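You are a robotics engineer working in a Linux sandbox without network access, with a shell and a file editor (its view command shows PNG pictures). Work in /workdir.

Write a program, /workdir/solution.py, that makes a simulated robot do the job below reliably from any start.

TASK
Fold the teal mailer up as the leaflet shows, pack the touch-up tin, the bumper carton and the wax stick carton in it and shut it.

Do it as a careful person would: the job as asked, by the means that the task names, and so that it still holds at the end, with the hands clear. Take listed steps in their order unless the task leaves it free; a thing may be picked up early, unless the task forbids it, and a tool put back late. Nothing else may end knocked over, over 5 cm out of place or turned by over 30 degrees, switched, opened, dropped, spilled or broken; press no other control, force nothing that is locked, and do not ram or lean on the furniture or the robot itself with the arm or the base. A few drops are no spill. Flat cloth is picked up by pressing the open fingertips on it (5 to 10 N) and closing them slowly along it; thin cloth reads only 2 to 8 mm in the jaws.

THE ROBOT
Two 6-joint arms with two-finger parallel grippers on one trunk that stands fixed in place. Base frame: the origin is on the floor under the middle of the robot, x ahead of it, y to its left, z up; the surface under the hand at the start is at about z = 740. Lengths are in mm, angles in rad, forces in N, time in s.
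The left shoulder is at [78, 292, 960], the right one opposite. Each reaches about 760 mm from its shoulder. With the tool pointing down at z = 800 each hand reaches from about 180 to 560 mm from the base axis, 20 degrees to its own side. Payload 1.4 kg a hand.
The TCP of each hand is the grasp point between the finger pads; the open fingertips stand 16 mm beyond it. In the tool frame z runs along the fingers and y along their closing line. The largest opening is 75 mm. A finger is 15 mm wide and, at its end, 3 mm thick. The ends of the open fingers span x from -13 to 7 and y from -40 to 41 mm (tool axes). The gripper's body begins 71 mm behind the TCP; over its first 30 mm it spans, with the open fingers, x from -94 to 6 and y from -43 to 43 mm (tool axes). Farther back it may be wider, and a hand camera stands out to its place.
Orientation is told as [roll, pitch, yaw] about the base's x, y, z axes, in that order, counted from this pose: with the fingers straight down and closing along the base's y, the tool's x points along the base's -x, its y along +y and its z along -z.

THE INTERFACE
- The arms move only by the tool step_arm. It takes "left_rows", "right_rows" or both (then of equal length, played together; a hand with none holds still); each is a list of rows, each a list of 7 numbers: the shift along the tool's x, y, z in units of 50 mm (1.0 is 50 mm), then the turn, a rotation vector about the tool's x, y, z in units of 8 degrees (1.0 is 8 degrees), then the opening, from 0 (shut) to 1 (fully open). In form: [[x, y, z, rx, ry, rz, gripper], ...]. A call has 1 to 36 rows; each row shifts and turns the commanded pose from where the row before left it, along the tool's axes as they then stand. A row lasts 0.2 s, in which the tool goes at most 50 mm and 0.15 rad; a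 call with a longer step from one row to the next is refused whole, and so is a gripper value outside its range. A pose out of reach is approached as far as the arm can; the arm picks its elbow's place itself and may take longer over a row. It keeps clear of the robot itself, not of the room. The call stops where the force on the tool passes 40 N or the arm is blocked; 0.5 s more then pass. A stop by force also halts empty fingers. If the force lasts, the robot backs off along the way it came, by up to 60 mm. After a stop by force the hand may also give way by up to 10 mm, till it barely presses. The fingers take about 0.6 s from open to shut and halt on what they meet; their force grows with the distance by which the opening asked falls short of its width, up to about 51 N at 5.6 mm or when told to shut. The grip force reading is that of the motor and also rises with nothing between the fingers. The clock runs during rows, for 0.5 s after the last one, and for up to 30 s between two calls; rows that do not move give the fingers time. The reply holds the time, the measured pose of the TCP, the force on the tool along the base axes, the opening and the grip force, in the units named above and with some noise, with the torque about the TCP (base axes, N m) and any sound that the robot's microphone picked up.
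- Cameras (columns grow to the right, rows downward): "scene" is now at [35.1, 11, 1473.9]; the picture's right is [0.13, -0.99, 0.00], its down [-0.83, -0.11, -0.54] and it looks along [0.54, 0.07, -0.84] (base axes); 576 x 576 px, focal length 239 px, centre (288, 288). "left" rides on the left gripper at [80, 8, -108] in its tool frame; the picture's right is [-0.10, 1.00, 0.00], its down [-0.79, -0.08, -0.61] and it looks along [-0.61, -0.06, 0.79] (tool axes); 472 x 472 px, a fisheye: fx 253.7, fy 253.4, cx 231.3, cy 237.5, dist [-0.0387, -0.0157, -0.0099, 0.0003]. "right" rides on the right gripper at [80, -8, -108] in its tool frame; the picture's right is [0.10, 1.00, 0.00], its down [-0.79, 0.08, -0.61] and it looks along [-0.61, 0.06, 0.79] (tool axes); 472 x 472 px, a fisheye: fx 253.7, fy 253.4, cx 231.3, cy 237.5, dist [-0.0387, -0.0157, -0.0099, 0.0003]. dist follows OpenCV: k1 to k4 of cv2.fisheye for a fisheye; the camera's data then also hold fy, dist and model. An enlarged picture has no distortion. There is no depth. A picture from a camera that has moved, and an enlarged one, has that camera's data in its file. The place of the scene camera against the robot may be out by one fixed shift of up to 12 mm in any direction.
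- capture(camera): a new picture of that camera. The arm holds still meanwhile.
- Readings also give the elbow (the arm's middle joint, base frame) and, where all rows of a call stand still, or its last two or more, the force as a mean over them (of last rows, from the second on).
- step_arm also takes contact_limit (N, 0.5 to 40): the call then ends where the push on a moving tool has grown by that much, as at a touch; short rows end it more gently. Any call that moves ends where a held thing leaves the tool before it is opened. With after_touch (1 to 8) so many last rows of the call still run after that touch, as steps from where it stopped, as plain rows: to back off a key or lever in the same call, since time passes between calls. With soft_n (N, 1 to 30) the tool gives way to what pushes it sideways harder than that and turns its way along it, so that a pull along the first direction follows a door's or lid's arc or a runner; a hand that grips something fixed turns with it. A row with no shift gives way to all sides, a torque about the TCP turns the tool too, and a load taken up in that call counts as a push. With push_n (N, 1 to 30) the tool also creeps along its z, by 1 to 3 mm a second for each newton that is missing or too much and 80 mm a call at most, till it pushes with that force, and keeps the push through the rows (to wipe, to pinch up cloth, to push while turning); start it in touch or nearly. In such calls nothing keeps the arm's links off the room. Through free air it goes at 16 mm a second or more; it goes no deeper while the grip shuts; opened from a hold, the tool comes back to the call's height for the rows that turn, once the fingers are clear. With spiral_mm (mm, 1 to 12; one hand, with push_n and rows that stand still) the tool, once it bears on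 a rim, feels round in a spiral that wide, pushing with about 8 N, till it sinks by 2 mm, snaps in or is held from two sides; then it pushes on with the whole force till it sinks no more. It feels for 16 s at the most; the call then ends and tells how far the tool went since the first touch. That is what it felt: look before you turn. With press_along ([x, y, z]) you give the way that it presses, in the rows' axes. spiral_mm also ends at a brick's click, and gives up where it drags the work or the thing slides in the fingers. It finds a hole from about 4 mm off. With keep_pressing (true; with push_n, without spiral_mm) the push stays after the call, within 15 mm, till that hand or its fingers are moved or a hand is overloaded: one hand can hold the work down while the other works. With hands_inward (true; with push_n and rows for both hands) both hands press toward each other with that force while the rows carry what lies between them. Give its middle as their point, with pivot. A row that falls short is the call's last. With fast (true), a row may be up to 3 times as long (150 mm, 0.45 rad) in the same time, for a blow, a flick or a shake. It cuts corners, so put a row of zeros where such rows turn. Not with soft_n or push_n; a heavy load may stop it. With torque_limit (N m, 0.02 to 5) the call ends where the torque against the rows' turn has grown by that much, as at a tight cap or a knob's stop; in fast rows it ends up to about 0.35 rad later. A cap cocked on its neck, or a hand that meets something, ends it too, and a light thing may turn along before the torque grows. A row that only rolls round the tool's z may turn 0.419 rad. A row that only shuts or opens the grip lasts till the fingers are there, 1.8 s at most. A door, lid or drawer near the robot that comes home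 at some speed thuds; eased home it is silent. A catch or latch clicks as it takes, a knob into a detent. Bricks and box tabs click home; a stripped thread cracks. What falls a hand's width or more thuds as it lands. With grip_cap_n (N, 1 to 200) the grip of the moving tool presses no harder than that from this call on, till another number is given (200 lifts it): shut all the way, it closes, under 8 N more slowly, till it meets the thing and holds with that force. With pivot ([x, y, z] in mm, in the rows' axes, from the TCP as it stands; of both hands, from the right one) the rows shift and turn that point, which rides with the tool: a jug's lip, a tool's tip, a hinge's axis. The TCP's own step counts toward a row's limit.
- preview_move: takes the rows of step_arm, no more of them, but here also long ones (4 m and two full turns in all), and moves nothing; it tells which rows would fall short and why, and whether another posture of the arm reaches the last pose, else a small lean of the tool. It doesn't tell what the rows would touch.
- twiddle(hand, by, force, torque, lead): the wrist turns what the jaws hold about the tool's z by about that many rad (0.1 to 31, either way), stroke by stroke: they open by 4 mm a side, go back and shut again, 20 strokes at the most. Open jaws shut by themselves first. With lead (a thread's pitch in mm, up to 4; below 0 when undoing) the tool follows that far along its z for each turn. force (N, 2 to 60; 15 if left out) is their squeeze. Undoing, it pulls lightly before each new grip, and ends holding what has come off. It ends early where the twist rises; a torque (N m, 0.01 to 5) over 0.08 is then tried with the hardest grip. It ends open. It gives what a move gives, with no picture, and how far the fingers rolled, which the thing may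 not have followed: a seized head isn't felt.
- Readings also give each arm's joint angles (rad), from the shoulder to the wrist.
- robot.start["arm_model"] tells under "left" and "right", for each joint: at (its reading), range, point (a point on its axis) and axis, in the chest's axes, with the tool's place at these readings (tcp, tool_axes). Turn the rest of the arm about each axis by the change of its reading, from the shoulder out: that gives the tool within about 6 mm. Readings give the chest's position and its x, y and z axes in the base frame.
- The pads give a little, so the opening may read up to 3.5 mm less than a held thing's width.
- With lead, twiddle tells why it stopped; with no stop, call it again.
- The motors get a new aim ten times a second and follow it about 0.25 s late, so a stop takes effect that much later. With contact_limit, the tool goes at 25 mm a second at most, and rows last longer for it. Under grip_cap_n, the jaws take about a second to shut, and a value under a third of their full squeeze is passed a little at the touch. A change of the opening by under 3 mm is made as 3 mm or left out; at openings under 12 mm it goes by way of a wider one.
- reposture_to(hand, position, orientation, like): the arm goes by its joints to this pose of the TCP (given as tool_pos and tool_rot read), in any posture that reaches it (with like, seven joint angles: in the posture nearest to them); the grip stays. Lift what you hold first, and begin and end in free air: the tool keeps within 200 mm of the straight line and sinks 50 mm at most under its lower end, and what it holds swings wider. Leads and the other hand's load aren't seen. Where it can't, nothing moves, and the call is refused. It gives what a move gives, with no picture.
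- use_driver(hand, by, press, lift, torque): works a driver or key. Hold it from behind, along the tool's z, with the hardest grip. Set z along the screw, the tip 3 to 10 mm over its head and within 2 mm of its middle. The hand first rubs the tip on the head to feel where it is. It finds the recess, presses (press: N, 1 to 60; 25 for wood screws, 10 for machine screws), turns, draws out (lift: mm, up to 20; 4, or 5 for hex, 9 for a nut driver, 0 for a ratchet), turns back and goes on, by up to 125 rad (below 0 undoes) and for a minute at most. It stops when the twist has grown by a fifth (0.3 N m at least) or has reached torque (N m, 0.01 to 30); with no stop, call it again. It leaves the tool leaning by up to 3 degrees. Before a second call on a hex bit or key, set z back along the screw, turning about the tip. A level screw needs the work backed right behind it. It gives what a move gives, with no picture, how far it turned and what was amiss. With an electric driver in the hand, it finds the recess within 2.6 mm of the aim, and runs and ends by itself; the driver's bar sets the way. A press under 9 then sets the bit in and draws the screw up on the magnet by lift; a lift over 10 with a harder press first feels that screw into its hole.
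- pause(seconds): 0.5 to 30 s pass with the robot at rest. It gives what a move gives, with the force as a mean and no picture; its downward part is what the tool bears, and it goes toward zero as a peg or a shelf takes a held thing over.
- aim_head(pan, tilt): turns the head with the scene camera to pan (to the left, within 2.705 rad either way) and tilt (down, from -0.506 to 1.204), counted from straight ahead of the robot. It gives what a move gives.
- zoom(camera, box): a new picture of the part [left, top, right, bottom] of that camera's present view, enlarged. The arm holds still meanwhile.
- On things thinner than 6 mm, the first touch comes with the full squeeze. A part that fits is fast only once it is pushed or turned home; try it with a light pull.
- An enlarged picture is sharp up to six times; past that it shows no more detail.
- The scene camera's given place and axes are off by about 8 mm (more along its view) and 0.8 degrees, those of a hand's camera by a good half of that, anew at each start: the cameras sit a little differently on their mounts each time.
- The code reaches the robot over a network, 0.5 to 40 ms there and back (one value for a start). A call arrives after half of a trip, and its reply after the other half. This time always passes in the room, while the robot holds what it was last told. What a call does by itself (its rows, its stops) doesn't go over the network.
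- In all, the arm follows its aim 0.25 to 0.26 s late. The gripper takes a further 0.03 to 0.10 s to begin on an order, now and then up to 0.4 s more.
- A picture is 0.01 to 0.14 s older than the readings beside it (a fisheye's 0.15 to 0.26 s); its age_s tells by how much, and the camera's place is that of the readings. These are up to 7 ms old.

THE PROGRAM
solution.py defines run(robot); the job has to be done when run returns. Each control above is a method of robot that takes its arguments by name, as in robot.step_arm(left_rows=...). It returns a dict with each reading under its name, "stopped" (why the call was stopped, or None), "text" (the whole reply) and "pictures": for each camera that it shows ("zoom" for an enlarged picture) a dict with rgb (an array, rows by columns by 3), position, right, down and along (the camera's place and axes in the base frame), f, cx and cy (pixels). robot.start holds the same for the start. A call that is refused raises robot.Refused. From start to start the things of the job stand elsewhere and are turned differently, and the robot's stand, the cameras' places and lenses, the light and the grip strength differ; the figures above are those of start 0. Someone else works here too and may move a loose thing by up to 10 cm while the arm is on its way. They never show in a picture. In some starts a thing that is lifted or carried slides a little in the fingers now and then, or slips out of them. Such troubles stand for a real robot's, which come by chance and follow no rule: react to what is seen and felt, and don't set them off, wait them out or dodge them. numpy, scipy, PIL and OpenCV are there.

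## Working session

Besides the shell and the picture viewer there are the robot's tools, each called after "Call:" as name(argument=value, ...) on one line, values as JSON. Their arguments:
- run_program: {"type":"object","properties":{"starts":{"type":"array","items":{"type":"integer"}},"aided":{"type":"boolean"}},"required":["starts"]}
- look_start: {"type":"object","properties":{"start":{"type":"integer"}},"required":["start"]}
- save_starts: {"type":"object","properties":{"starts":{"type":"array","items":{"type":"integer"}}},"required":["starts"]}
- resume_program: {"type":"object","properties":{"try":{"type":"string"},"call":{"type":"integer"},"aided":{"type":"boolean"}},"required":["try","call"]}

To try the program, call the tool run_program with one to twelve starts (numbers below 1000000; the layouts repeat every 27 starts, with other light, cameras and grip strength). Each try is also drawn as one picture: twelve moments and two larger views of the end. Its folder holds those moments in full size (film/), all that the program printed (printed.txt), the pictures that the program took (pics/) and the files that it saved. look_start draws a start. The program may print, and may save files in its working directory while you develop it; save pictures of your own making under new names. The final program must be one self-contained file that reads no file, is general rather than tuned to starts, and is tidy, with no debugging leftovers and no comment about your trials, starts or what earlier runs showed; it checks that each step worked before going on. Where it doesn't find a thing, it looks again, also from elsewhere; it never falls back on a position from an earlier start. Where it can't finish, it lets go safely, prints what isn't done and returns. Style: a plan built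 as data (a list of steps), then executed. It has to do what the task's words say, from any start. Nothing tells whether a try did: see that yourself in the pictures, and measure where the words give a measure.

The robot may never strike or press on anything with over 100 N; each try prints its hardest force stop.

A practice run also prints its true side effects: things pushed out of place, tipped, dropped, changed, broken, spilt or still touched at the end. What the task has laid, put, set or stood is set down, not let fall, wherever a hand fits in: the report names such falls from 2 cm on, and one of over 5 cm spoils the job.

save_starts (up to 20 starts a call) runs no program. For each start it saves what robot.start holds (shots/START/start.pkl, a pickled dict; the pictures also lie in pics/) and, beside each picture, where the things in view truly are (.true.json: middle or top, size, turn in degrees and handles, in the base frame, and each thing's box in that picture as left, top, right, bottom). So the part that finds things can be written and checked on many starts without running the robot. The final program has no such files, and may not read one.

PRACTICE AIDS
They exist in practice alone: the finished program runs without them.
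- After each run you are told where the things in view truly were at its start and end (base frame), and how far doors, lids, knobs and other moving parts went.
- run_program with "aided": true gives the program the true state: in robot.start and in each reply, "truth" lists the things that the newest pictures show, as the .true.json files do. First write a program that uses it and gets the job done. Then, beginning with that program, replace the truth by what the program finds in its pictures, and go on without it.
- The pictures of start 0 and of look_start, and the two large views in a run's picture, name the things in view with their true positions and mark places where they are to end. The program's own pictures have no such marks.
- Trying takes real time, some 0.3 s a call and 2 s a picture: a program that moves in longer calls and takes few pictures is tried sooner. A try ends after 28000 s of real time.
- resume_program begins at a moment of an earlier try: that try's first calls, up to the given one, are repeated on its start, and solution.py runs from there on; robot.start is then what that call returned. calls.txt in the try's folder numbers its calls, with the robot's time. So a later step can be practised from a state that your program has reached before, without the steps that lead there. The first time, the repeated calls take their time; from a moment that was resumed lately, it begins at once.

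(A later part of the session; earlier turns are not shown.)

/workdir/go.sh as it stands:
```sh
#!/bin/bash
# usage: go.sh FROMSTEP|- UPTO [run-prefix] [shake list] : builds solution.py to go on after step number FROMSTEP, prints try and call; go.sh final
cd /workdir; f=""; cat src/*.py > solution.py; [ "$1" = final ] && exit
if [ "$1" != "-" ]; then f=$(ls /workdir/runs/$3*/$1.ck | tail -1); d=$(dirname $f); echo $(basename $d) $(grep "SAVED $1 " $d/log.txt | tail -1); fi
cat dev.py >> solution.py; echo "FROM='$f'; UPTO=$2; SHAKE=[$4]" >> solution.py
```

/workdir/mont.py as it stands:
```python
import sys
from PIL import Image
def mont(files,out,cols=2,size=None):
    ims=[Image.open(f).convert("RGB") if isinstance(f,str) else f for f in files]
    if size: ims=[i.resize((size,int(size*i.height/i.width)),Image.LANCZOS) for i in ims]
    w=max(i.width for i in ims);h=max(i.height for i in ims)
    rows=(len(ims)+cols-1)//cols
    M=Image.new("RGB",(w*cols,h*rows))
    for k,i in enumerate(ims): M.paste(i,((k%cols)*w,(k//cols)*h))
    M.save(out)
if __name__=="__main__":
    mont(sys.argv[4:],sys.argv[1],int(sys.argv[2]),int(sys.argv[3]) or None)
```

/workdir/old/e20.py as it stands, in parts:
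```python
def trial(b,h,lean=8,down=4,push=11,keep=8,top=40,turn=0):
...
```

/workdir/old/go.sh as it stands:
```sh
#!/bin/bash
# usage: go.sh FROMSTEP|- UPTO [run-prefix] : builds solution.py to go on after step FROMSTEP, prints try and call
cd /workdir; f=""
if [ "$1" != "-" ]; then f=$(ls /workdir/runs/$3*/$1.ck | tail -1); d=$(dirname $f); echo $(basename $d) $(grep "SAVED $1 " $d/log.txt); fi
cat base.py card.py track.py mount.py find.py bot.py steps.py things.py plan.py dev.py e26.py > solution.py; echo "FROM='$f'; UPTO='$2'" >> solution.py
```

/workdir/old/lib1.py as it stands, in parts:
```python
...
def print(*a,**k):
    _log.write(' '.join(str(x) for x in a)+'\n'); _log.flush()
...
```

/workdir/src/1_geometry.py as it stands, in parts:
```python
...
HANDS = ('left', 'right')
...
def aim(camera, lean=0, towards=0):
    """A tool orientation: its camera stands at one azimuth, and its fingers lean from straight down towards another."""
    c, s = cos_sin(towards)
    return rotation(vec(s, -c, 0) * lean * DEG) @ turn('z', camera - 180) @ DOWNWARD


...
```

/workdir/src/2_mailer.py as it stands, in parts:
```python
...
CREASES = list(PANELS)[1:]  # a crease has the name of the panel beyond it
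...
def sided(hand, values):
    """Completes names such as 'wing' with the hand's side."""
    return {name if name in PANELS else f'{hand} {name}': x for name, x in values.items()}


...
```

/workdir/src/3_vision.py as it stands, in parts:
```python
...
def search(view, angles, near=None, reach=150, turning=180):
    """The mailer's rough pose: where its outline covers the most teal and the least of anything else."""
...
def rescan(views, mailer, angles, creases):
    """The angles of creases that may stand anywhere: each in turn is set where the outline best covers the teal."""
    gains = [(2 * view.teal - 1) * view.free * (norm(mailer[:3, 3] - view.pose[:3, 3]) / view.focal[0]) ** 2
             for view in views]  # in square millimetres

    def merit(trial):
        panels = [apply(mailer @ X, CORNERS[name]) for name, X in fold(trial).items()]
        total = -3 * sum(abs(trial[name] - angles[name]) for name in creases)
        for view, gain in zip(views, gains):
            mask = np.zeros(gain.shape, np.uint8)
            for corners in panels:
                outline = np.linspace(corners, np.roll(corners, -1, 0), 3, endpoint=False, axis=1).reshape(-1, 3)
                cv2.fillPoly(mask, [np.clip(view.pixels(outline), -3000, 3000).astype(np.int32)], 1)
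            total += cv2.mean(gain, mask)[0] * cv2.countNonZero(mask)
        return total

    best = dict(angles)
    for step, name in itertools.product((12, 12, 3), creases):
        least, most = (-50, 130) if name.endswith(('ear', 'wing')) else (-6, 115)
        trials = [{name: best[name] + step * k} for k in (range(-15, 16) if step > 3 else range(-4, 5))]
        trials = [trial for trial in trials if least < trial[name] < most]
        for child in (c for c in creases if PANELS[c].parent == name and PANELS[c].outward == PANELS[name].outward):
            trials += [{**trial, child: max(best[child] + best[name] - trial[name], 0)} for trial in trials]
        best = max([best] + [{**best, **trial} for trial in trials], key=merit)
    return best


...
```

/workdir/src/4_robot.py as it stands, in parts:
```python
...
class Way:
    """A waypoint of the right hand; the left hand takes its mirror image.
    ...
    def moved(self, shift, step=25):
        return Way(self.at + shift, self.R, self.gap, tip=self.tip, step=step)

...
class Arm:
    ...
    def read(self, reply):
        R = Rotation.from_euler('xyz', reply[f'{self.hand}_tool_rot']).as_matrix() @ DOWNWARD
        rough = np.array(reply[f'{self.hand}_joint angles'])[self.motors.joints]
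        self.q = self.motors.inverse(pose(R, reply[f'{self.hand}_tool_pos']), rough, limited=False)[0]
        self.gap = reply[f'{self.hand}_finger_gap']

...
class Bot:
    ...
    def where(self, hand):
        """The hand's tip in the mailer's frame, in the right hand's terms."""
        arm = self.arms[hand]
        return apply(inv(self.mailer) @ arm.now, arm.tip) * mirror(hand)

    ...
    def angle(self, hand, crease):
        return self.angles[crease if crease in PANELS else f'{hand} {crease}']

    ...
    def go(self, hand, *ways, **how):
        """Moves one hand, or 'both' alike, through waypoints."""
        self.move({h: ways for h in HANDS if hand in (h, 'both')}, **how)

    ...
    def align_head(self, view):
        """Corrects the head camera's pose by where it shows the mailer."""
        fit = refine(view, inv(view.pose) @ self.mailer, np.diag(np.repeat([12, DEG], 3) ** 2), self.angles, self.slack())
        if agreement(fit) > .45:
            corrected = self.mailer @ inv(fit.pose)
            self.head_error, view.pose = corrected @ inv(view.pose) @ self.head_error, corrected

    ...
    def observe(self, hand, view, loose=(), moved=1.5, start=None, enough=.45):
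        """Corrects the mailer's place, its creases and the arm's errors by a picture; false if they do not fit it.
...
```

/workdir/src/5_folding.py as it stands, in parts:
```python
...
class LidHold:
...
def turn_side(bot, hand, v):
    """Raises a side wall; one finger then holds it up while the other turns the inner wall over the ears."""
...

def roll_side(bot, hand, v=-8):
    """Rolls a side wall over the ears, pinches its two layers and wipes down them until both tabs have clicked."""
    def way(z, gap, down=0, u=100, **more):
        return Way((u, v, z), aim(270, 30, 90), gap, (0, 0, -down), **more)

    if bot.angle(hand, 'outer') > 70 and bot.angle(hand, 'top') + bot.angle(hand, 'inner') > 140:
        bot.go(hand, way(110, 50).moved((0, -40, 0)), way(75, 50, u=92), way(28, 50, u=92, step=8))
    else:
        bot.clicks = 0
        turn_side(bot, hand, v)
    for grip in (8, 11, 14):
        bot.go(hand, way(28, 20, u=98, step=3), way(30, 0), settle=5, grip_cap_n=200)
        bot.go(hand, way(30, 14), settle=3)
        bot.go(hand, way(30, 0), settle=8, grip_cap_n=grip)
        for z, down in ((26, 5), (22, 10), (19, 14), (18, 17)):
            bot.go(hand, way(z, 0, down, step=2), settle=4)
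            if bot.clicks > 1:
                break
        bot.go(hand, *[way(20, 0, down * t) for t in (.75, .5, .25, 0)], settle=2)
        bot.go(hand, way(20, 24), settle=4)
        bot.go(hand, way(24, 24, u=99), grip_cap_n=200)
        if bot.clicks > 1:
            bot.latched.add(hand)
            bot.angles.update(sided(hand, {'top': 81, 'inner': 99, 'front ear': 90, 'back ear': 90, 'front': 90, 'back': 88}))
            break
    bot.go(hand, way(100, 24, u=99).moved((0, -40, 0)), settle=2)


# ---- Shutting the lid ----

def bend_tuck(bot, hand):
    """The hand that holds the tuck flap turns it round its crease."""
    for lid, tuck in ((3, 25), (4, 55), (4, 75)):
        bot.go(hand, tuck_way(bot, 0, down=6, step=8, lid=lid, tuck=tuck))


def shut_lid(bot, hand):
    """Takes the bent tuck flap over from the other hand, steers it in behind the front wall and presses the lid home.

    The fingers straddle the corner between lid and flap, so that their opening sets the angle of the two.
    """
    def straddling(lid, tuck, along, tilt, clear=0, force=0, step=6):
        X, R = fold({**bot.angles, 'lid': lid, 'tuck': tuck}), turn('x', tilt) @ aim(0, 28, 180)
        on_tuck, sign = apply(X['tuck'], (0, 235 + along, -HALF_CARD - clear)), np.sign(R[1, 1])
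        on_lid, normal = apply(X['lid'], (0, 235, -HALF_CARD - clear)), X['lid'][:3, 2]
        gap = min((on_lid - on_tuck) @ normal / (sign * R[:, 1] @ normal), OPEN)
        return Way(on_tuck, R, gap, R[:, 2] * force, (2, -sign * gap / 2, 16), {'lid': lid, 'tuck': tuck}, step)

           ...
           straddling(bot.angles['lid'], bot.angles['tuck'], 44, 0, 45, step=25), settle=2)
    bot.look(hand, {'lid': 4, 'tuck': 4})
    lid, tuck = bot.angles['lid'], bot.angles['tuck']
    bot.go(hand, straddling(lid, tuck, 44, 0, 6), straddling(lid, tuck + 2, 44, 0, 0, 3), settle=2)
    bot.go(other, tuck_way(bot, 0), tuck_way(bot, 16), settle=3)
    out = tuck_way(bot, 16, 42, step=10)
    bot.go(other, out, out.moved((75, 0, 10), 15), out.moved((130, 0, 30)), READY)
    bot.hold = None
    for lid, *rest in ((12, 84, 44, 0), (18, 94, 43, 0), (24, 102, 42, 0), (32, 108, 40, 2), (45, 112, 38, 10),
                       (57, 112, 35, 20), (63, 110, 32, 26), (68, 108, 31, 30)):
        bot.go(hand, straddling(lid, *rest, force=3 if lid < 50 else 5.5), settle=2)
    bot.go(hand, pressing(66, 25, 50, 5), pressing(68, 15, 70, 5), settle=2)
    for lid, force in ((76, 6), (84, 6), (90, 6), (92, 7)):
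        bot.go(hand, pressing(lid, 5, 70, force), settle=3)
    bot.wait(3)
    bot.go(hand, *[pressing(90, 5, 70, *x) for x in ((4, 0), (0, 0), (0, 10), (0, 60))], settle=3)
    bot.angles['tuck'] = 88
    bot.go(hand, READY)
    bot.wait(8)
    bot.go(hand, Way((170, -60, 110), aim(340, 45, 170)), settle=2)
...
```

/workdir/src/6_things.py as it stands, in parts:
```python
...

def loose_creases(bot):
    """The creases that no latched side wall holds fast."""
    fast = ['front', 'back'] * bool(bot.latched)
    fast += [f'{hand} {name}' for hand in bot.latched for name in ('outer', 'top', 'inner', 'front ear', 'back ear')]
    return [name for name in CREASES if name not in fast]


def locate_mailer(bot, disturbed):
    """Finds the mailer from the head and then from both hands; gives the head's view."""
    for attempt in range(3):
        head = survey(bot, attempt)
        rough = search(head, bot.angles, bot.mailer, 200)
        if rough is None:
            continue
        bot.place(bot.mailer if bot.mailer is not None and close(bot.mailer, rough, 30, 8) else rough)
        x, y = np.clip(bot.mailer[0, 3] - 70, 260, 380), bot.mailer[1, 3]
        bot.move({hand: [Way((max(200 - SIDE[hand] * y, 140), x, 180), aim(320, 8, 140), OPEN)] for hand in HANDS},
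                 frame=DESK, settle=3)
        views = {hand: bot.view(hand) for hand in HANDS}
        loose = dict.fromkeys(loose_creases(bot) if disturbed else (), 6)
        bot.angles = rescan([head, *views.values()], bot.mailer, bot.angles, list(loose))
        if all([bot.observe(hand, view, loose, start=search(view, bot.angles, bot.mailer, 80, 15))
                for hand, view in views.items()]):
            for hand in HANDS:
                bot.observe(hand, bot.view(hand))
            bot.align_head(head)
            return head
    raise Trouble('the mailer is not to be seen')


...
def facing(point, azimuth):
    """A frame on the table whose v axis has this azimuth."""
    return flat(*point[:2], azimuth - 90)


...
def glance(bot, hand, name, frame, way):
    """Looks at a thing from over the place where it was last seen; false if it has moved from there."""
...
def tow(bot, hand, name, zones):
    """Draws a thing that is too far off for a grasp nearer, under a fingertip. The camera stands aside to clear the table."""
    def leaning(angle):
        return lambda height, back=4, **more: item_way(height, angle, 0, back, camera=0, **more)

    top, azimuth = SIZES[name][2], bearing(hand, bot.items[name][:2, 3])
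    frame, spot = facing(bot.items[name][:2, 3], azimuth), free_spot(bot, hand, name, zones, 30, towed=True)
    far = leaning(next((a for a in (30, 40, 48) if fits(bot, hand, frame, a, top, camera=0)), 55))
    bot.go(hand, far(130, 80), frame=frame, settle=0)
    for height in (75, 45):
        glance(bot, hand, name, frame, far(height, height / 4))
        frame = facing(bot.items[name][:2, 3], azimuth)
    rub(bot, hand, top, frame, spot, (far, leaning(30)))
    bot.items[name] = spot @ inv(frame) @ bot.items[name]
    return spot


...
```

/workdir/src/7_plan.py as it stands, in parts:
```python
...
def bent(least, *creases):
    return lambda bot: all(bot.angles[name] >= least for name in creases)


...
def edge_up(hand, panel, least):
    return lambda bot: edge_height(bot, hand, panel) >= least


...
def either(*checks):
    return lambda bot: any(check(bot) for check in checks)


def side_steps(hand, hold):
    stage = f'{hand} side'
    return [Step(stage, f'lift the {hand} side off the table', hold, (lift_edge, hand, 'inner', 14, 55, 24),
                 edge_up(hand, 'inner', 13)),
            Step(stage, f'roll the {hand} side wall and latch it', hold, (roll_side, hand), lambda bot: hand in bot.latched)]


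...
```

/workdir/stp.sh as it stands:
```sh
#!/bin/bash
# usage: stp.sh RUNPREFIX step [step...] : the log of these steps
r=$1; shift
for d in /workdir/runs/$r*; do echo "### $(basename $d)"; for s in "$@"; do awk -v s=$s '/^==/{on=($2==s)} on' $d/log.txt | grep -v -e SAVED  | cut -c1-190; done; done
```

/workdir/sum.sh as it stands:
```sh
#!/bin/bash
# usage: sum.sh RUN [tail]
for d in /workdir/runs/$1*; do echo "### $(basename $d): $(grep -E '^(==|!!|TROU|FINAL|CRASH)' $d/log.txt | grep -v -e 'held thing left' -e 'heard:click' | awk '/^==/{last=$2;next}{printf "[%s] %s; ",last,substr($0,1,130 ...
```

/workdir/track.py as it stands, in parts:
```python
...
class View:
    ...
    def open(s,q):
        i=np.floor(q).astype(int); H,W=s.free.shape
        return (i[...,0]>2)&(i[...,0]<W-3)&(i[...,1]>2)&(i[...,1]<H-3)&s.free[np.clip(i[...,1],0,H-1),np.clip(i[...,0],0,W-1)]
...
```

```bash
cd /workdir/runs/095_start1 && rm -f /tmp/a.png && python3 ../../mont.py /tmp/a.png 4 400 f093w.jpg f095w.jpg f530w.jpg f532w.jpg f466.jpg ../095_start7/f652.jpg ../095_start7/v714.jpg ../095_start7/v691.jpg; cd ../..; ./stp.sh 095_start1 0 1 | grep -v "^\[.*drag" | cut -c1-170
```

```text
### 095_start1
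== 0 find the mailer and the things
[1] survey:2 bum[467,-381,750]167 m[461,11]-57 tou[534,298,751]-71 wax[714,-113,749]85 | l [430,207,212] e[0,-3,2] g75 | r [429,210,208] e[-1,0,-2] g75
[4] locate_mailer:9  | l [214,377,180] e[-2,-3,0] g75 | r [183,380,179] e[-1,0,-1] g75
[6] see l locate_mailer:14 286 1.0  [7.4 4.9 1.6]
[6] see r locate_mailer:14 277 0.99  [ 5.2 -4.8  3.6]
[7] see l locate_mailer:17 286 1.0  [0.4 0.5 0. ]
[8] see r locate_mailer:17 276 0.98  [ 0.4 -0.  -0.2]
[8] find bum (array([ 471.5, -384.5]), -12) [467, -381, 750]167
[8] find tin (array([536. , 298.1]), -2) [534, 298, 751]-71
[8] find wax (array([ 720.5, -114.5]), 86) [714, -113, 749]85
== 1 lay the blank square
[56] clear:8  | l [432,211,209] e[2,1,-1] g0
[57] pick:3  | r [379,424,128] e[4,-3,-2] g75
[58] glance:2  | r [385,457,74] e[4,0,-1] g75
[59] find bum (array([ 468.1, -387.7]), 165) [467, -381, 750]167
[60] glance:2  | r [387,460,34] e[1,-3,-4] g75
[61] find bum (array([ 467.2, -388.5]), 166) [467, -381, 750]167
[63] pick:10  | r [389,469,4] e[-1,-2,-1] g71
[64] pick:12 bum[466,-383,750]167 | r [389,470,4] e[0,-1,-1] g44
[65] pick:14 bum[467,-384,790]167t1 | r [389,471,45] e[0,0,0] g44
[66] set_down:3 bum[490,-418,790]165t1 | r [425,493,45] e[4,-1,0] g44
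[67] set_down:5 bum[489,-417,750]165 | r [424,492,4] e[3,-1,0] g44
[68] set_down:6  | r [424,493,5] e[3,-1,1] g65
[69] set_down:8  | r [423,485,40] e[4,1,0] g65
[70] glance:2  | r [418,474,76] e[2,-1,1] g75
[71] find bum (array([ 491.4, -423.3]), -16) [489, -417, 750]165
[72] put_aside:11  | r [410,449,134] e[2,4,4] g75
[73] clear:8  | r [431,211,208] e[1,1,-2] g75
[74] pick:3  | l [299,487,128] e[1,-3,-2] g75
[75] glance:2  | l [298,522,70] e[0,0,-5] g75
[76] find tin (array([537.2, 299. ]), 2) [534, 298, 751]-71
[77] glance:2  | l [301,534,35] e[2,2,-3] g75
[78] find tin (array([537.1, 301.3]), 3) [534, 298, 751]-71
[80] pick:10  | l [301,542,4] e[0,1,-1] g75
[81] pick:12 tou[533,301,751]-72 | l [301,541,4] e[0,0,-1] g52
[82] pick:14 tou[531,301,789]-72t1 | l [301,539,42] e[0,-2,-3] g52
[83] set_down:3 tou[567,320,790]-69 | l [324,574,41] e[4,0,-4] g52
[84] set_down:5 tou[567,320,751]-69 | l [324,574,3] e[3,0,-1] g52
[85] set_down:6  | l [324,574,3] e[3,0,-1] g74
[86] set_down:8  | l [323,568,38] e[4,4,-2] g74
[87] glance:2  | l [323,558,78] e[4,3,3] g74
[88] find tin (array([570.9, 324.3]), 0) [567, 320, 751]-69
[89] put_aside:11  | l [322,529,134] e[4,5,4] g74
[90] clear:8  | l [431,213,208] e[1,3,-2] g74
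[91] tow:8  | r [137,648,130] e[2,0,0] g0
[92] glance:2  | r [121,709,75] e[2,3,0] g0
[93] find wax (array([ 714.9, -115.5]), 86) [714, -113, 749]85
[94] glance:2  | r [119,709,41] e[1,1,-4] g0
[95] find wax False [714, -113, 749]85
TROUBLE 1 the wax stick carton is gone from its place
RECOVER
[96] withdraw:8  | l [421,196,317] e[0,2,1] g74
[97] withdraw:8  | r [137,643,128] e[-1,2,3] g0
[98] let_go:14  | l [431,211,208] e[1,1,-2] g74
[99] let_go:14  | r [432,210,209] e[2,0,-1] g0
[100] survey:2  | l [431,211,207] e[1,1,-3] g74 | r [431,210,209] e[1,0,-1] g0
[103] locate_mailer:9  | l [198,260,179] e[0,0,-1] g74 | r [199,260,178] e[-2,0,-2] g75
rescan front:0>9/-0 lbe:0>-3/0 lo:0>-3/-0 lt:0>6/0 li:0>12/-0 lw:0>3/0 rfe:0>-3/0 ro:0>3/-0 rt:0>-3/0 ri:0>-3/-0
[105] see l locate_mailer:14 250 0.99  [ 2.8 -1.   0.1] li:12/-0 lt:6/0 rfe:-3/0 rt:-3/0
[105] see r locate_mailer:14 249 0.99  [ 1.5 -1.8  0.5] li:12/-0 lt:6/0 rfe:-4/0 rt:-3/0
[106] see l locate_mailer:17 257 1.0  [-0.2  1.3 -0.3] li:12/-0 lt:6/0 lo:-4/-0 rfe:-4/0 rt:-3/0
[107] see r locate_mailer:17 250 0.98  [-0.2  0.2  0.4] li:12/-0 lt:6/0 lo:-4/-0 rfe:-4/0 rt:-3/0
[107] find bum (array([ 484.7, -423.4]), 165) [489, -417, 750]165
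[107] find tin (array([570.5, 313.4]), -5) [567, 320, 751]-69
[107] find wax (array([ 713., -121.]), 86) [714, -113, 749]85
recovered li:12/-0 lt:6/0 lo:-4/-0
```

View /tmp/a.png

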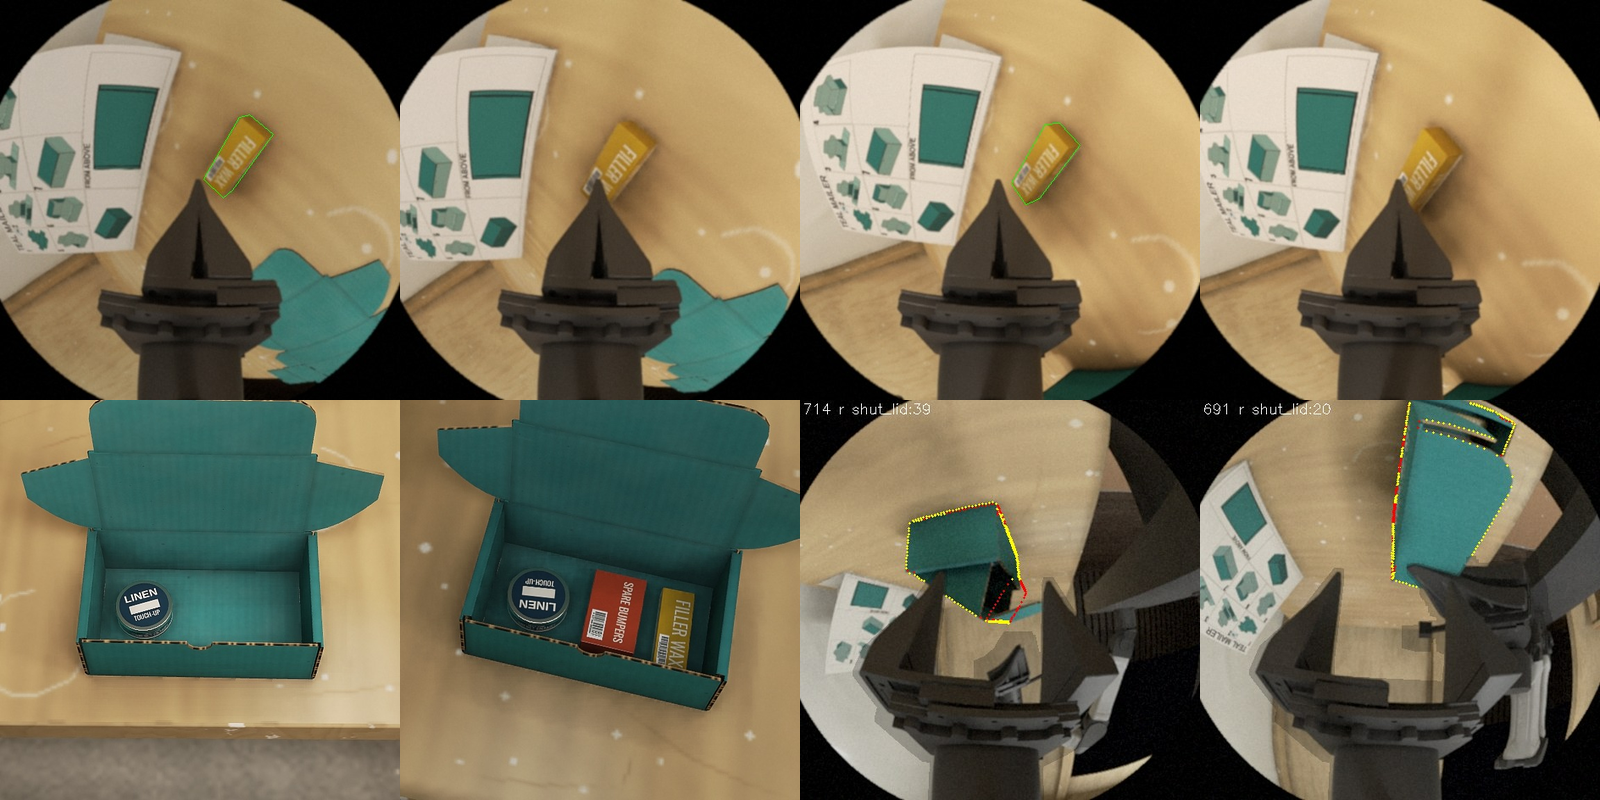

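```bash
cd /workdir && cat > ed.py <<'E'
import sys
def sub(f,a,b,n=1):
    p='/workdir/src/'+[x for x in __import__('os').listdir('/workdir/src') if x.startswith(str(f))][0]; s=open(p).read()
    if s.count(a)!=n: print('!!! MISMATCH',f,s.count(a),a[:70]); return
    open(p,'w').write(s.replace(a,b))
def fn(f,name,new):
    """replace a top-level def/class (or method if name starts with 4 spaces)"""
    import re,os
    p='/workdir/src/'+[x for x in os.listdir('/workdir/src') if x.startswith(str(f))][0]; s=open(p).read()
    ind=' '*(len(name)-len(name.lstrip())); m=re.search(r'^'+ind+r'(def|class) '+name.strip()+r'\b.*?(?=\n+'+(r' {0,4}' if ind else '')+r'[^\s)]|\n*\Z)',s,re.S|re.M)
    if not m: print('!!! NO',name); return
    open(p,'w').write(s[:m.start()]+new.strip('\n')+s[m.end():])
E
python3 - <<'E'
from ed import *
fn(5,'roll_side','''
def roll_side(bot, hand, v=-8):
    """Rolls a side wall over the ears, pinches its two layers and works the inner one down until its tabs click."""
    def way(z, gap, down=0, u=100, **more):
        return Way((u, v, z), aim(270, 30, 90), gap, (0, 0, -down), **more)

    def push_home(ways, ease):
        for each in ways:
            bot.go(hand, each, settle=4)
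            if bot.clicks > 1:
                break
        bot.go(hand, *[ease(-each.force[2] * t) for t in (.75, .5, .25, 0)], settle=2)

    def wipe(grip):
        bot.go(hand, way(28, 20, u=98, step=3), way(30, 0), settle=5, grip_cap_n=200)
        bot.go(hand, way(30, 14), settle=3)
        bot.go(hand, way(30, 0), settle=8, grip_cap_n=grip)
        middle = bot.where(hand)[0]
        push_home([way(z, 0, down, step=2) for z, down in ((26, 5), (22, 10), (19, 14), (18, 17))],
                  lambda down: way(20, 0, down))
        bot.go(hand, way(20, 24), settle=4)
        bot.go(hand, way(24, 24, u=99), way(90, 24, u=99), grip_cap_n=200)
        return middle

    def press_crest(u):
        def on_top(z, down=0, **more):
            return Way((u, v, z), aim(270, 12, 90), 0, (0, 0, -down), **more)

        bot.go(hand, on_top(92), on_top(77, step=5), settle=3, trim=2)
        bot.go(hand, on_top(73, 2, step=2), on_top(72, 6), settle=2)
        push_home([on_top(71, down) for down in (10, 14, 18, 22)], lambda down: on_top(72, down))
        bot.go(hand, on_top(92))

    if bot.angle(hand, 'outer') < 70 or bot.angle(hand, 'top') + bot.angle(hand, 'inner') < 140:
        bot.clicks, inside = 0, True
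        turn_side(bot, hand, v)
    else:
        inside = False
        bot.go(hand, way(110, 50).moved((0, -40, 0)))
    bot.angles.update(sided(hand, {'top': 78, 'inner': 100}))
    for grip in (8, 11, 14):
        if not inside:
            bot.go(hand, way(85, 50, u=92), way(28, 50, u=92, step=8))
        middle, inside = wipe(grip), False
        if bot.clicks < 2:
            press_crest(middle - 2.5)
        if bot.clicks > 1:
            bot.latched.add(hand)
            bot.angles.update(sided(hand, {'top': 81, 'inner': 99, 'front ear': 90, 'back ear': 90, 'front': 90, 'back': 88}))
            break
    bot.go(hand, way(100, 24, u=99).moved((0, -40, 0)), settle=2)
''')
sub(7,"""edge_up(hand, 'inner', 13)),""","""either(edge_up(hand, 'inner', 13), bent(45, f'{hand} outer'))),""")
sub(5,"""    for lid, *rest in ((12, 84, 44, 0), (18, 94, 43, 0), (24, 102, 42, 0), (32, 108, 40, 2), (45, 112, 38, 10),
                       (57, 112, 35, 20), (63, 110, 32, 26), (68, 108, 31, 30)):
        bot.go(hand, straddling(lid, *rest, force=3 if lid < 50 else 5.5), settle=2)
""","""    for lid, *rest in ((12, 84, 44, 0), (18, 94, 43, 0), (24, 104, 42, 0), (32, 114, 40, 2), (45, 122, 38, 10),
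                       (57, 122, 35, 20), (63, 120, 32, 26), (68, 112, 31, 30)):
        bot.go(hand, straddling(lid, *rest, force=3 if lid < 50 else 5.5), settle=3, grip_cap_n=12)
""")
sub(6,"""    bot.go(hand, far(130, 80), frame=frame, settle=0)
    for height in (75, 45):
        glance(bot, hand, name, frame, far(height, height / 4))
        frame = facing(bot.items[name][:2, 3], azimuth)
""","""    bot.go(hand, far(140, 110), frame=frame, settle=0)
    while not glance(bot, hand, name, frame, far(90, 60)):
        frame = facing(bot.items[name][:2, 3], azimuth)
    frame = facing(bot.items[name][:2, 3], azimuth)
""")
fn(6,'loose_creases','''
def loose_creases(bot):
    """The creases that have been bent and that no latched side wall holds fast."""
    fast = ['front', 'back'] * bool(bot.latched)
    fast += [f'{hand} {name}' for hand in bot.latched for name in ('outer', 'top', 'inner', 'front ear', 'back ear')]
    return [name for name in CREASES if name not in fast and abs(bot.angles[name]) > 1]
''')
sub(6,"""        views = {hand: bot.view(hand) for hand in HANDS}
        loose = dict.fromkeys(loose_creases(bot) if disturbed else (), 6)
        bot.angles = rescan([head, *views.values()], bot.mailer, bot.angles, list(loose))
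        if all([bot.observe(hand, view, loose, start=search(view, bot.angles, bot.mailer, 80, 15))
                for hand, view in views.items()]):
            for hand in HANDS:
                bot.observe(hand, bot.view(hand))
            bot.align_head(head)
            return head
""","""        loose = dict.fromkeys(loose_creases(bot) if disturbed else (), 6)
        for creases in ([], list(loose)):
            views = {hand: bot.view(hand) for hand in HANDS}
            bot.angles = rescan([head, *views.values()], bot.mailer, bot.angles, creases)
            found = [bot.observe(hand, view, loose, start=search(view, bot.angles, bot.mailer, 80, 15))
                     for hand, view in views.items()]
            bot.align_head(head)
        if all(found):
            return head
""")
sub(3,"total = -3 * sum(abs(trial[name] - angles[name]) for name in creases)","total = -100 * sum(abs(trial[name] - angles[name]) ** .5 for name in creases)")
sub(3,"least, most = (-50, 130) if name.endswith(('ear', 'wing')) else (-6, 115)","least, most = (-50, 130) if name.endswith(('ear', 'wing')) else (-6, 93 if name.endswith('outer') else 110)")
E
./go.sh 15 16 095_start7
```

```text
095_start7 SAVED 15 305
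```

Call:
resume_program(try="095_start7", call=305, aided=true)

```text
start 7: the program ran to its end; ended at 861 s after 188 calls; force stops 1, the hardest at 43 N; side effects: none; picture: runs/096_start7/film.png
truly, at the start (base frame, mm): teal mailer middle [358.0, 160.0, 741.0], turned -87.0 degrees; touch-up tin middle [506.0, 486.0, 751.0], turned 120.0 degrees; teal mailer inside top [362.0, 161.0, 743.0], turned -87.0 degrees; bumper carton middle [511.0, -163.0, 750.0], turned -87.0 degrees; wax stick carton middle [586.0, -21.0, 749.0], turned -147.0 degrees; teal mailer left front ear middle [261.0, 280.0, 741.0], turned to -0.0 degrees (shut 90.0, open 0.0); teal mailer left outer wall middle [350.0, 298.0, 741.0], turned to -0.0 degrees (shut 90.0, open 0.0); teal mailer left wall top middle [348.0, 336.0, 741.0], turned to 0.0 degrees (shut 90.0, open 0.0); teal mailer left inner wall middle [345.0, 373.0, 741.0], turned to 0.0 degrees (shut 90.0, open 0.0); teal mailer front wall middle [268.0, 155.0, 741.0], turned to 0.0 degrees (shut 90.0, open 0.0); teal mailer left back ear middle [440.0, 291.0, 741.0], turned to 0.0 degrees (shut 90.0, open 0.0); teal mailer back wall middle [449.0, 166.0, 741.0], turned to -0.0 degrees (shut 90.0, open 0.0); teal mailer left lid wing middle [531.0, 289.0, 741.0], turned to 0.0 degrees (shut 90.0, open 0.0); teal mailer right front ear middle [276.0, 30.0, 741.0], turned to -0.0 degrees (shut 90.0, open 0.0); teal mailer right outer wall middle [366.0, 23.0, 741.0], turned to -0.0 degrees (shut 90.0, open 0.0); teal mailer lid middle [538.0, 171.0, 741.0], turned to -0.0 degrees (shut 90.0, open 0.0)
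truly, at the end (base frame, mm): teal mailer middle [391.0, -23.0, 741.0], turned -89.0 degrees; touch-up tin middle [506.0, 486.0, 751.0], turned 120.0 degrees; teal mailer inside top [395.0, -23.0, 743.0], turned -89.0 degrees; bumper carton middle [511.0, -373.0, 750.0], turned 170.0 degrees; wax stick carton middle [581.0, -278.0, 749.0], turned -178.0 degrees; teal mailer right inner wall middle [397.0, -236.0, 742.0], turned to 0.1 degrees (shut 90.0, open 0.0); teal mailer right wall top middle [396.0, -199.0, 741.0], turned to 0.0 degrees (shut 90.0, open 0.0); teal mailer left wall top middle [387.0, 140.0, 781.0], turned to 39.1 degrees (shut 90.0, open 0.0); teal mailer right front ear middle [362.0, -123.0, 775.0], turned to 91.4 degrees (shut 90.0, open 0.0); teal mailer left inner wall middle [388.0, 116.0, 807.0], turned to 67.1 degrees (shut 90.0, open 0.0); teal mailer right outer wall middle [395.0, -161.0, 741.0], turned to -0.0 degrees (shut 90.0, open 0.0); teal mailer right lid wing middle [478.0, -138.0, 862.0], turned to 16.2 degrees (shut 90.0, open 0.0); teal mailer left outer wall middle [388.0, 109.0, 760.0], turned to 31.3 degrees (shut 90.0, open 0.0); teal mailer left front ear middle [357.0, 78.0, 775.0], turned to 85.6 degrees (shut 90.0, open 0.0); teal mailer right back ear middle [435.0, -122.0, 780.0], turned to 91.1 degrees (shut 90.0, open 0.0); teal mailer left lid wing middle [480.0, 96.0, 860.0], turned to -0.6 degrees (shut 90.0, open 0.0)
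truly, parts that move: teal mailer left front ear turns from 90 (shut) to 0 (open) degrees: -0 at the start, -78.3 to 158.2 on the way, 85.6 at the end; teal mailer left outer wall turns from 90 (shut) to 0 (open) degrees: -0 at the start, -3.3 to 90.4 on the way, 31.3 at the end; teal mailer left wall top turns from 90 (shut) to 0 (open) degrees: 0 at the start, -1 to 68.9 on the way, 39.1 at the end; teal mailer left inner wall turns from 90 (shut) to 0 (open) degrees: 0 at the start, 0 to 113.5 on the way, 67.1 at the end; teal mailer front wall turns from 90 (shut) to 0 (open) degrees: 0 at the start, 0 to 162.7 on the way, 89.3 at the end; teal mailer left back ear turns from 90 (shut) to 0 (open) degrees: 0 at the start, -78.8 to 149 on the way, 85 at the end; teal mailer back wall turns from 90 (shut) to 0 (open) degrees: -0 at the start, -0 to 162.5 on the way, 74 at the end; teal mailer left lid wing turns from 90 (shut) to 0 (open) degrees: 0 at the start, -0.7 to 0.2 on the way, -0.6 at the end
Trouble in the step "roll the left side wall and latch it": it does not look right.
Trouble in the step "roll the left side wall and latch it": a hand was held up.
Trouble in the step "roll the left side wall and latch it": the mailer is not as expected.
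Trouble in the step "roll the left side wall and latch it": the mailer is not as expected.
```

```bash
cd /workdir && ./sum.sh 096 50 | cut -c1-130; ./go.sh 26 27 095_start7
```

```text
### 096_start7: [16] TROUBLE 16 it does not look right; [16] !! 431 stopped in row 1 (left hand): the force on the tool passed its
[454] drag:28  | l [207,373,65] e[7,-2,-5] g0 | r [201,376,70] e[1,1,0] g0
[455] see l drag:31 93 0.52  [-9.  13.6  0.3] lfe:82/86 lo:75/31 lt:109/39 li:75/67 lbe:81/85 rbe:22/91 rw:9/16
[456] see r drag:32 151 0.56 REJECTED [0. 0. 0.] lfe:82/86 lo:75/31 lt:109/39 li:75/67 lbe:81/85 rbe:22/91 rw:9/16
[457] see r drag:32 154 0.57  [-0.  10.4  0.1] lfe:82/86 lo:75/31 lt:109/39 li:75/67 lbe:81/85 rbe:22/91 rw:9/16
[458] drag:16  | l [218,362,27] e[9,-5,-8] g0 | r [194,374,32] e[3,-5,-3] g0
[459] see l drag:18 134 0.64  [ 4.3 -1.3 -0.3] lfe:82/86 lo:75/31 lt:109/39 li:75/67 lbe:81/85 back:77/83 rbe:22/91 rw:9/16
[460] see r drag:18 168 0.64  [-1.7  1.2  0.1] lfe:82/86 lo:75/31 lt:109/39 li:75/67 lbe:81/85 back:71/83 rbe:22/91 rw:9/16
[461] drag:19  | l [212,361,-3] e[8,-8,-5] g0 | r [200,373,3] e[4,-6,1] g0
[462] drag:20  | l [211,361,-2] e[11,-14,-4] g0 | r [201,373,3] e[1,-2,1] g0
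[463] drag:27 m[391,-23]-89 | l [210,362,-2] e[10,-13,-4] g0 | r [202,373,3] e[2,-2,1] g0
[464] drag:27  | l [210,362,-2] e[10,-13,-4] g0 | r [202,373,3] e[2,-2,1] g0
[465] drag:27  | l [208,364,-2] e[8,-11,-4] g0 | r [202,373,3] e[2,-2,1] g0
[466] drag:27  | l [207,364,-2] e[7,-11,-4] g0 | r [202,374,3] e[2,-1,1] g0
[467] drag:28  | l [206,373,63] e[6,-2,-7] g0 | r [201,377,71] e[1,2,1] g0
[468] see l drag:31 112 0.49  [-7.8 13.6 -0.1] lfe:80/86 lo:75/31 lt:109/39 li:75/67 lbe:81/85 back:76/83 rbe:22/91 rw:9/16
[469] see r drag:32 171 0.61  [-0.7  6.2  0.9] lfe:80/86 lo:75/31 lt:109/39 li:75/67 lbe:81/85 back:70/83 rbe:22/91 rw:9/16
recovered lfe:80/86 lo:75/31 lt:109/39 li:75/67 lbe:81/85 back:70/83 rbe:22/91 rw:9/16
== 16 roll the left side wall and latch it
[470] change_hold:6  | l [236,-28,183] e[6,2,-7] g0 | r [233,-26,190] e[3,4,0] g0
[471] take:1 back=74 | r [92,-26,103] e[0,-3,-2] g0
[472] see r take:2 89 0.43 REJECTED [0. 0. 0.] lfe:80/86 lo:75/31 lt:109/39 li:75/67 lbe:81/85 back:70/74 rbe:22/91 rw:9/16
[473] see r take:2 90 0.44 REJECTED [0. 0. 0.] lfe:80/86 lo:75/31 lt:109/39 li:75/67 lbe:81/85 back:70/74 rbe:22/91 rw:9/16
TROUBLE 16 the mailer is not as expected
RECOVER
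[474] withdraw:8  | l [294,357,276] e[1,0,-4] g0
[475] withdraw:8  | r [114,373,209] e[-3,0,1] g0
[476] let_go:14  | l [431,210,206] e[1,0,-4] g0
[477] let_go:14  | r [430,208,213] e[0,-2,3] g0
[478] survey:2  | l [432,210,206] e[2,0,-4] g0 | r [430,208,213] e[0,-2,3] g0
[481] locate_mailer:9  | l [207,327,174] e[0,-1,-6] g75 | r [191,327,178] e[-2,0,-2] g75
[483] see l locate_mailer:15 114 0.49  [-6.1 -3.   0.1] lfe:81/86 lo:92/31 lt:110/39 li:75/67 lbe:78/85 back:81/74 rbe:22/91 rw:9/
[483] see r locate_mailer:15 116 0.62  [ 3.5  1.5 -0.9] lfe:81/86 lo:86/31 lt:110/39 li:75/67 lbe:78/85 back:64/74 rbe:31/91 rw:9/
rescan back:64>64/74 lfe:81>81/86 lbe:78>78/85 lo:86>86/31 lt:110>110/39 li:75>75/67 rbe:31>31/91 rw:9>9/16
[485] see l locate_mailer:15 109 0.49  [ 0.6 -0.8 -0.3] lfe:81/86 lo:86/31 lt:110/39 li:75/67 lbe:78/85 back:64/74 rbe:31/91 rw:9/
[485] see r locate_mailer:15 116 0.61  [ 0.5  0.5 -0.3] lfe:81/86 lo:84/31 lt:110/39 li:75/67 lbe:78/85 back:64/74 rbe:32/91 rw:9/
[485] find bum (array([ 516.4, -377.3]), 172) [511, -373, 750]170
[485] find tin (array([503.9, 467.2]), 0) [506, 486, 751]120
[485] find wax (array([ 583.6, -281.9]), 3) [581, -278, 749]-178
recovered lfe:81/86 lo:84/31 lt:110/39 li:75/67 lbe:78/85 back:64/74 rbe:32/91 rw:9/16
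== 16 roll the left side wall and latch it
[486] change_hold:6  | l [235,-31,182] e[5,-1,-8] g75 | r [232,-28,188] e[2,2,-2] g75
[487] take:1  | r [92,-26,102] e[0,-3,-3] g0
[488] see r take:2 77 0.36 REJECTED [0. 0. 0.] lfe:81/86 lo:84/31 lt:110/39 li:75/67 lbe:78/85 back:64/74 rbe:32/91 rw:9/16
[489] see r take:2 80 0.38 REJECTED [0. 0. 0.] lfe:81/86 lo:84/31 lt:110/39 li:75/67 lbe:78/85 back:64/74 rbe:32/91 rw:9/16
TROUBLE 16 the mailer is not as expected
[490] withdraw:8  | l [299,360,273] e[1,-1,-6] g75
[491] withdraw:8  | r [108,371,207] e[-3,0,0] g0
[492] let_go:14  | l [430,208,207] e[0,-2,-3] g75
[493] let_go:14  | r [430,209,211] e[0,-1,1] g0
FINAL UNDONE roll the left side wall and latch it lid~0 lt=39 lw=-1 lid=-1 rt=0 rw=16 tuck=-0
095_start7 SAVED 26 689
```

Call:
resume_program(try="095_start7", call=689, aided=true)

```text
start 7: the program ran to its end; ended at 1279 s after 26 calls; force stops 0; side effects: none; picture: runs/097_start7/film.png
truly, at the start (base frame, mm): teal mailer middle [358.0, 160.0, 741.0], turned -87.0 degrees; touch-up tin middle [506.0, 486.0, 751.0], turned 120.0 degrees; teal mailer inside top [362.0, 161.0, 743.0], turned -87.0 degrees; bumper carton middle [511.0, -163.0, 750.0], turned -87.0 degrees; wax stick carton middle [586.0, -21.0, 749.0], turned -147.0 degrees; teal mailer left front ear middle [261.0, 280.0, 741.0], turned to -0.0 degrees (shut 90.0, open 0.0); teal mailer left outer wall middle [350.0, 298.0, 741.0], turned to -0.0 degrees (shut 90.0, open 0.0); teal mailer left wall top middle [348.0, 336.0, 741.0], turned to 0.0 degrees (shut 90.0, open 0.0); teal mailer left inner wall middle [345.0, 373.0, 741.0], turned to 0.0 degrees (shut 90.0, open 0.0); teal mailer front wall middle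 [268.0, 155.0, 741.0], turned to 0.0 degrees (shut 90.0, open 0.0); teal mailer left back ear middle [440.0, 291.0, 741.0], turned to 0.0 degrees (shut 90.0, open 0.0); teal mailer back wall middle [449.0, 166.0, 741.0], turned to -0.0 degrees (shut 90.0, open 0.0); teal mailer left lid wing middle [531.0, 289.0, 741.0], turned to 0.0 degrees (shut 90.0, open 0.0); teal mailer right front ear middle [276.0, 30.0, 741.0], turned to -0.0 degrees (shut 90.0, open 0.0); teal mailer right outer wall middle [366.0, 23.0, 741.0], turned to -0.0 degrees (shut 90.0, open 0.0); teal mailer lid middle [538.0, 171.0, 741.0], turned to -0.0 degrees (shut 90.0, open 0.0)
truly, at the end (base frame, mm): teal mailer middle [375.0, -12.0, 741.0], turned -93.0 degrees; teal mailer right wall top middle [369.0, -112.0, 811.0], turned to 80.4 degrees (shut 90.0, open 0.0); teal mailer right outer wall middle [369.0, -115.0, 776.0], turned to 89.7 degrees (shut 90.0, open 0.0); teal mailer right inner wall middle [369.0, -108.0, 778.0], turned to 98.9 degrees (shut 90.0, open 0.0); teal mailer right lid wing middle [371.0, -104.0, 783.0], turned to 90.1 degrees (shut 90.0, open 0.0); teal mailer right back ear middle [400.0, -114.0, 774.0], turned to 89.5 degrees (shut 90.0, open 0.0); teal mailer lid middle [376.0, -12.0, 808.0], turned to 91.5 degrees (shut 90.0, open 0.0); teal mailer left wall top middle [381.0, 88.0, 811.0], turned to 78.4 degrees (shut 90.0, open 0.0); teal mailer front wall middle [318.0, -9.0, 776.0], turned to 89.4 degrees (shut 90.0, open 0.0); teal mailer tuck flap middle [321.0, -9.0, 775.0], turned to 88.1 degrees (shut 90.0, open 0.0); teal mailer left outer wall middle [381.0, 91.0, 776.0], turned to 89.7 degrees (shut 90.0, open 0.0); teal mailer left front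 ear middle [350.0, 90.0, 775.0], turned to 89.5 degrees (shut 90.0, open 0.0); teal mailer left inner wall middle [381.0, 84.0, 778.0], turned to 100.8 degrees (shut 90.0, open 0.0); teal mailer back wall middle [431.0, -15.0, 776.0], turned to 90.9 degrees (shut 90.0, open 0.0); teal mailer left back ear middle [412.0, 86.0, 774.0], turned to 89.5 degrees (shut 90.0, open 0.0)
truly, parts that move: teal mailer left front ear turns from 90 (shut) to 0 (open) degrees: -0 at the start, -0 to 90.5 on the way, 89.5 at the end; teal mailer left outer wall turns from 90 (shut) to 0 (open) degrees: -0 at the start, -0 to 90.4 on the way, 89.7 at the end; teal mailer left wall top turns from 90 (shut) to 0 (open) degrees: 0 at the start, 0 to 79.9 on the way, 78.4 at the end; teal mailer left inner wall turns from 90 (shut) to 0 (open) degrees: 0 at the start, 0 to 113.3 on the way, 100.8 at the end; teal mailer front wall turns from 90 (shut) to 0 (open) degrees: 0 at the start, 0 to 92.4 on the way, 89.4 at the end; teal mailer left back ear turns from 90 (shut) to 0 (open) degrees: 0 at the start, 0 to 90.1 on the way, 89.5 at the end; teal mailer back wall turns from 90 (shut) to 0 (open) degrees: -0 at the start, -0 to 91.1 on the way, 90.9 at the end; teal mailer left lid wing turns from 90 (shut) to 0 (open) degrees: 0 at the start, -0.1 to 166.5 on the way, 93.1 at the end
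```

```bash
cd /workdir && sed -i 's/| cut -c1-190/| sed -E "s,(bum|tou|wax)\\[[^ ]* ${KEEP:+XX},,g" | cut -c1-190/' stp.sh; ./stp.sh 097 27 | head -40
```

```text
### 097_start7
== 27 shut the lid
[690] shut_lid:18 back=90 front=90 lbe=90 lfe=90 li=101 lo=90 lt=79 lw=96 lid=3 m[381,-10]-93t1 rbe=90 rfe=90 ri=99 ro=90 rt=80 rw=96 tuck=76 | r [-1,20,232] e[-1,-1,-3] g75
[691] see r shut_lid:20 223 0.67  [ 1.7  0.6 -0.1]
[692] shut_lid:22 | r [4,11,194] e[4,0,4] g44
[693] shut_lid:23 m[382,-10]-93 | l [53,41,182] e[3,-1,0] g16
[694] shut_lid:25 lid=4 m[382,-9]-93 | l [231,-30,191] e[1,0,1] g16
[695] shut_lid:29 back=91 lid=11 tuck=82 | r [2,-11,179] e[2,-6,3] g44
[696] shut_lid:29 lid=17 tuck=93 | r [2,-18,164] e[2,-4,3] g47
[697] shut_lid:29 lid=23 tuck=100 | r [1,-25,152] e[1,-6,4] g47
[698] shut_lid:29 lid=25 tuck=110 | r [-1,-24,142] e[-1,-2,9] g45
!! 699 stopped in row 7 (right hand): the held thing left the tool
[700] shut_lid:29 lw=93 lid=40 m[388,-6]-93 rw=90 tuck=117 | r [-5,-28,123] e[-5,0,10] g40
!! 701 stopped in row 4 (right hand): the held thing left the tool
[702] shut_lid:29 lid=51 m[391,-4]-93 tuck=120 | r [-8,-31,105] e[-8,4,8] g38
[703] shut_lid:29 lid=59 | r [-8,-34,95] e[-8,5,5] g37
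[704] shut_lid:29 lid=62 | r [-8,-37,89] e[-8,8,6] g37
[705] shut_lid:30 lid=74 m[379,-10]-93 tuck=102 | r [1,-19,92] e[1,-10,-9] g70
[706] shut_lid:32 lid=86 m[375,-12]-93 tuck=94 | r [5,-26,78] e[5,-13,-13] g70
[707] shut_lid:32 lid=91 tuck=88 | r [5,-29,71] e[5,-14,-11] g70
[708] shut_lid:32  | r [5,-28,70] e[5,-12,-3] g70
[709] shut_lid:32  | r [5,-28,70] e[5,-12,-1] g70
[711] shut_lid:34  | r [-1,-16,134] e[-1,-1,1] g70
[712] shut_lid:36  | r [230,-29,190] e[0,1,0] g70
[714] shut_lid:38  | r [168,-63,109] e[-2,-3,-1] g70
[715] see r shut_lid:39 353 0.78  [-0.4  8.7  0.4] rw:95/90
```

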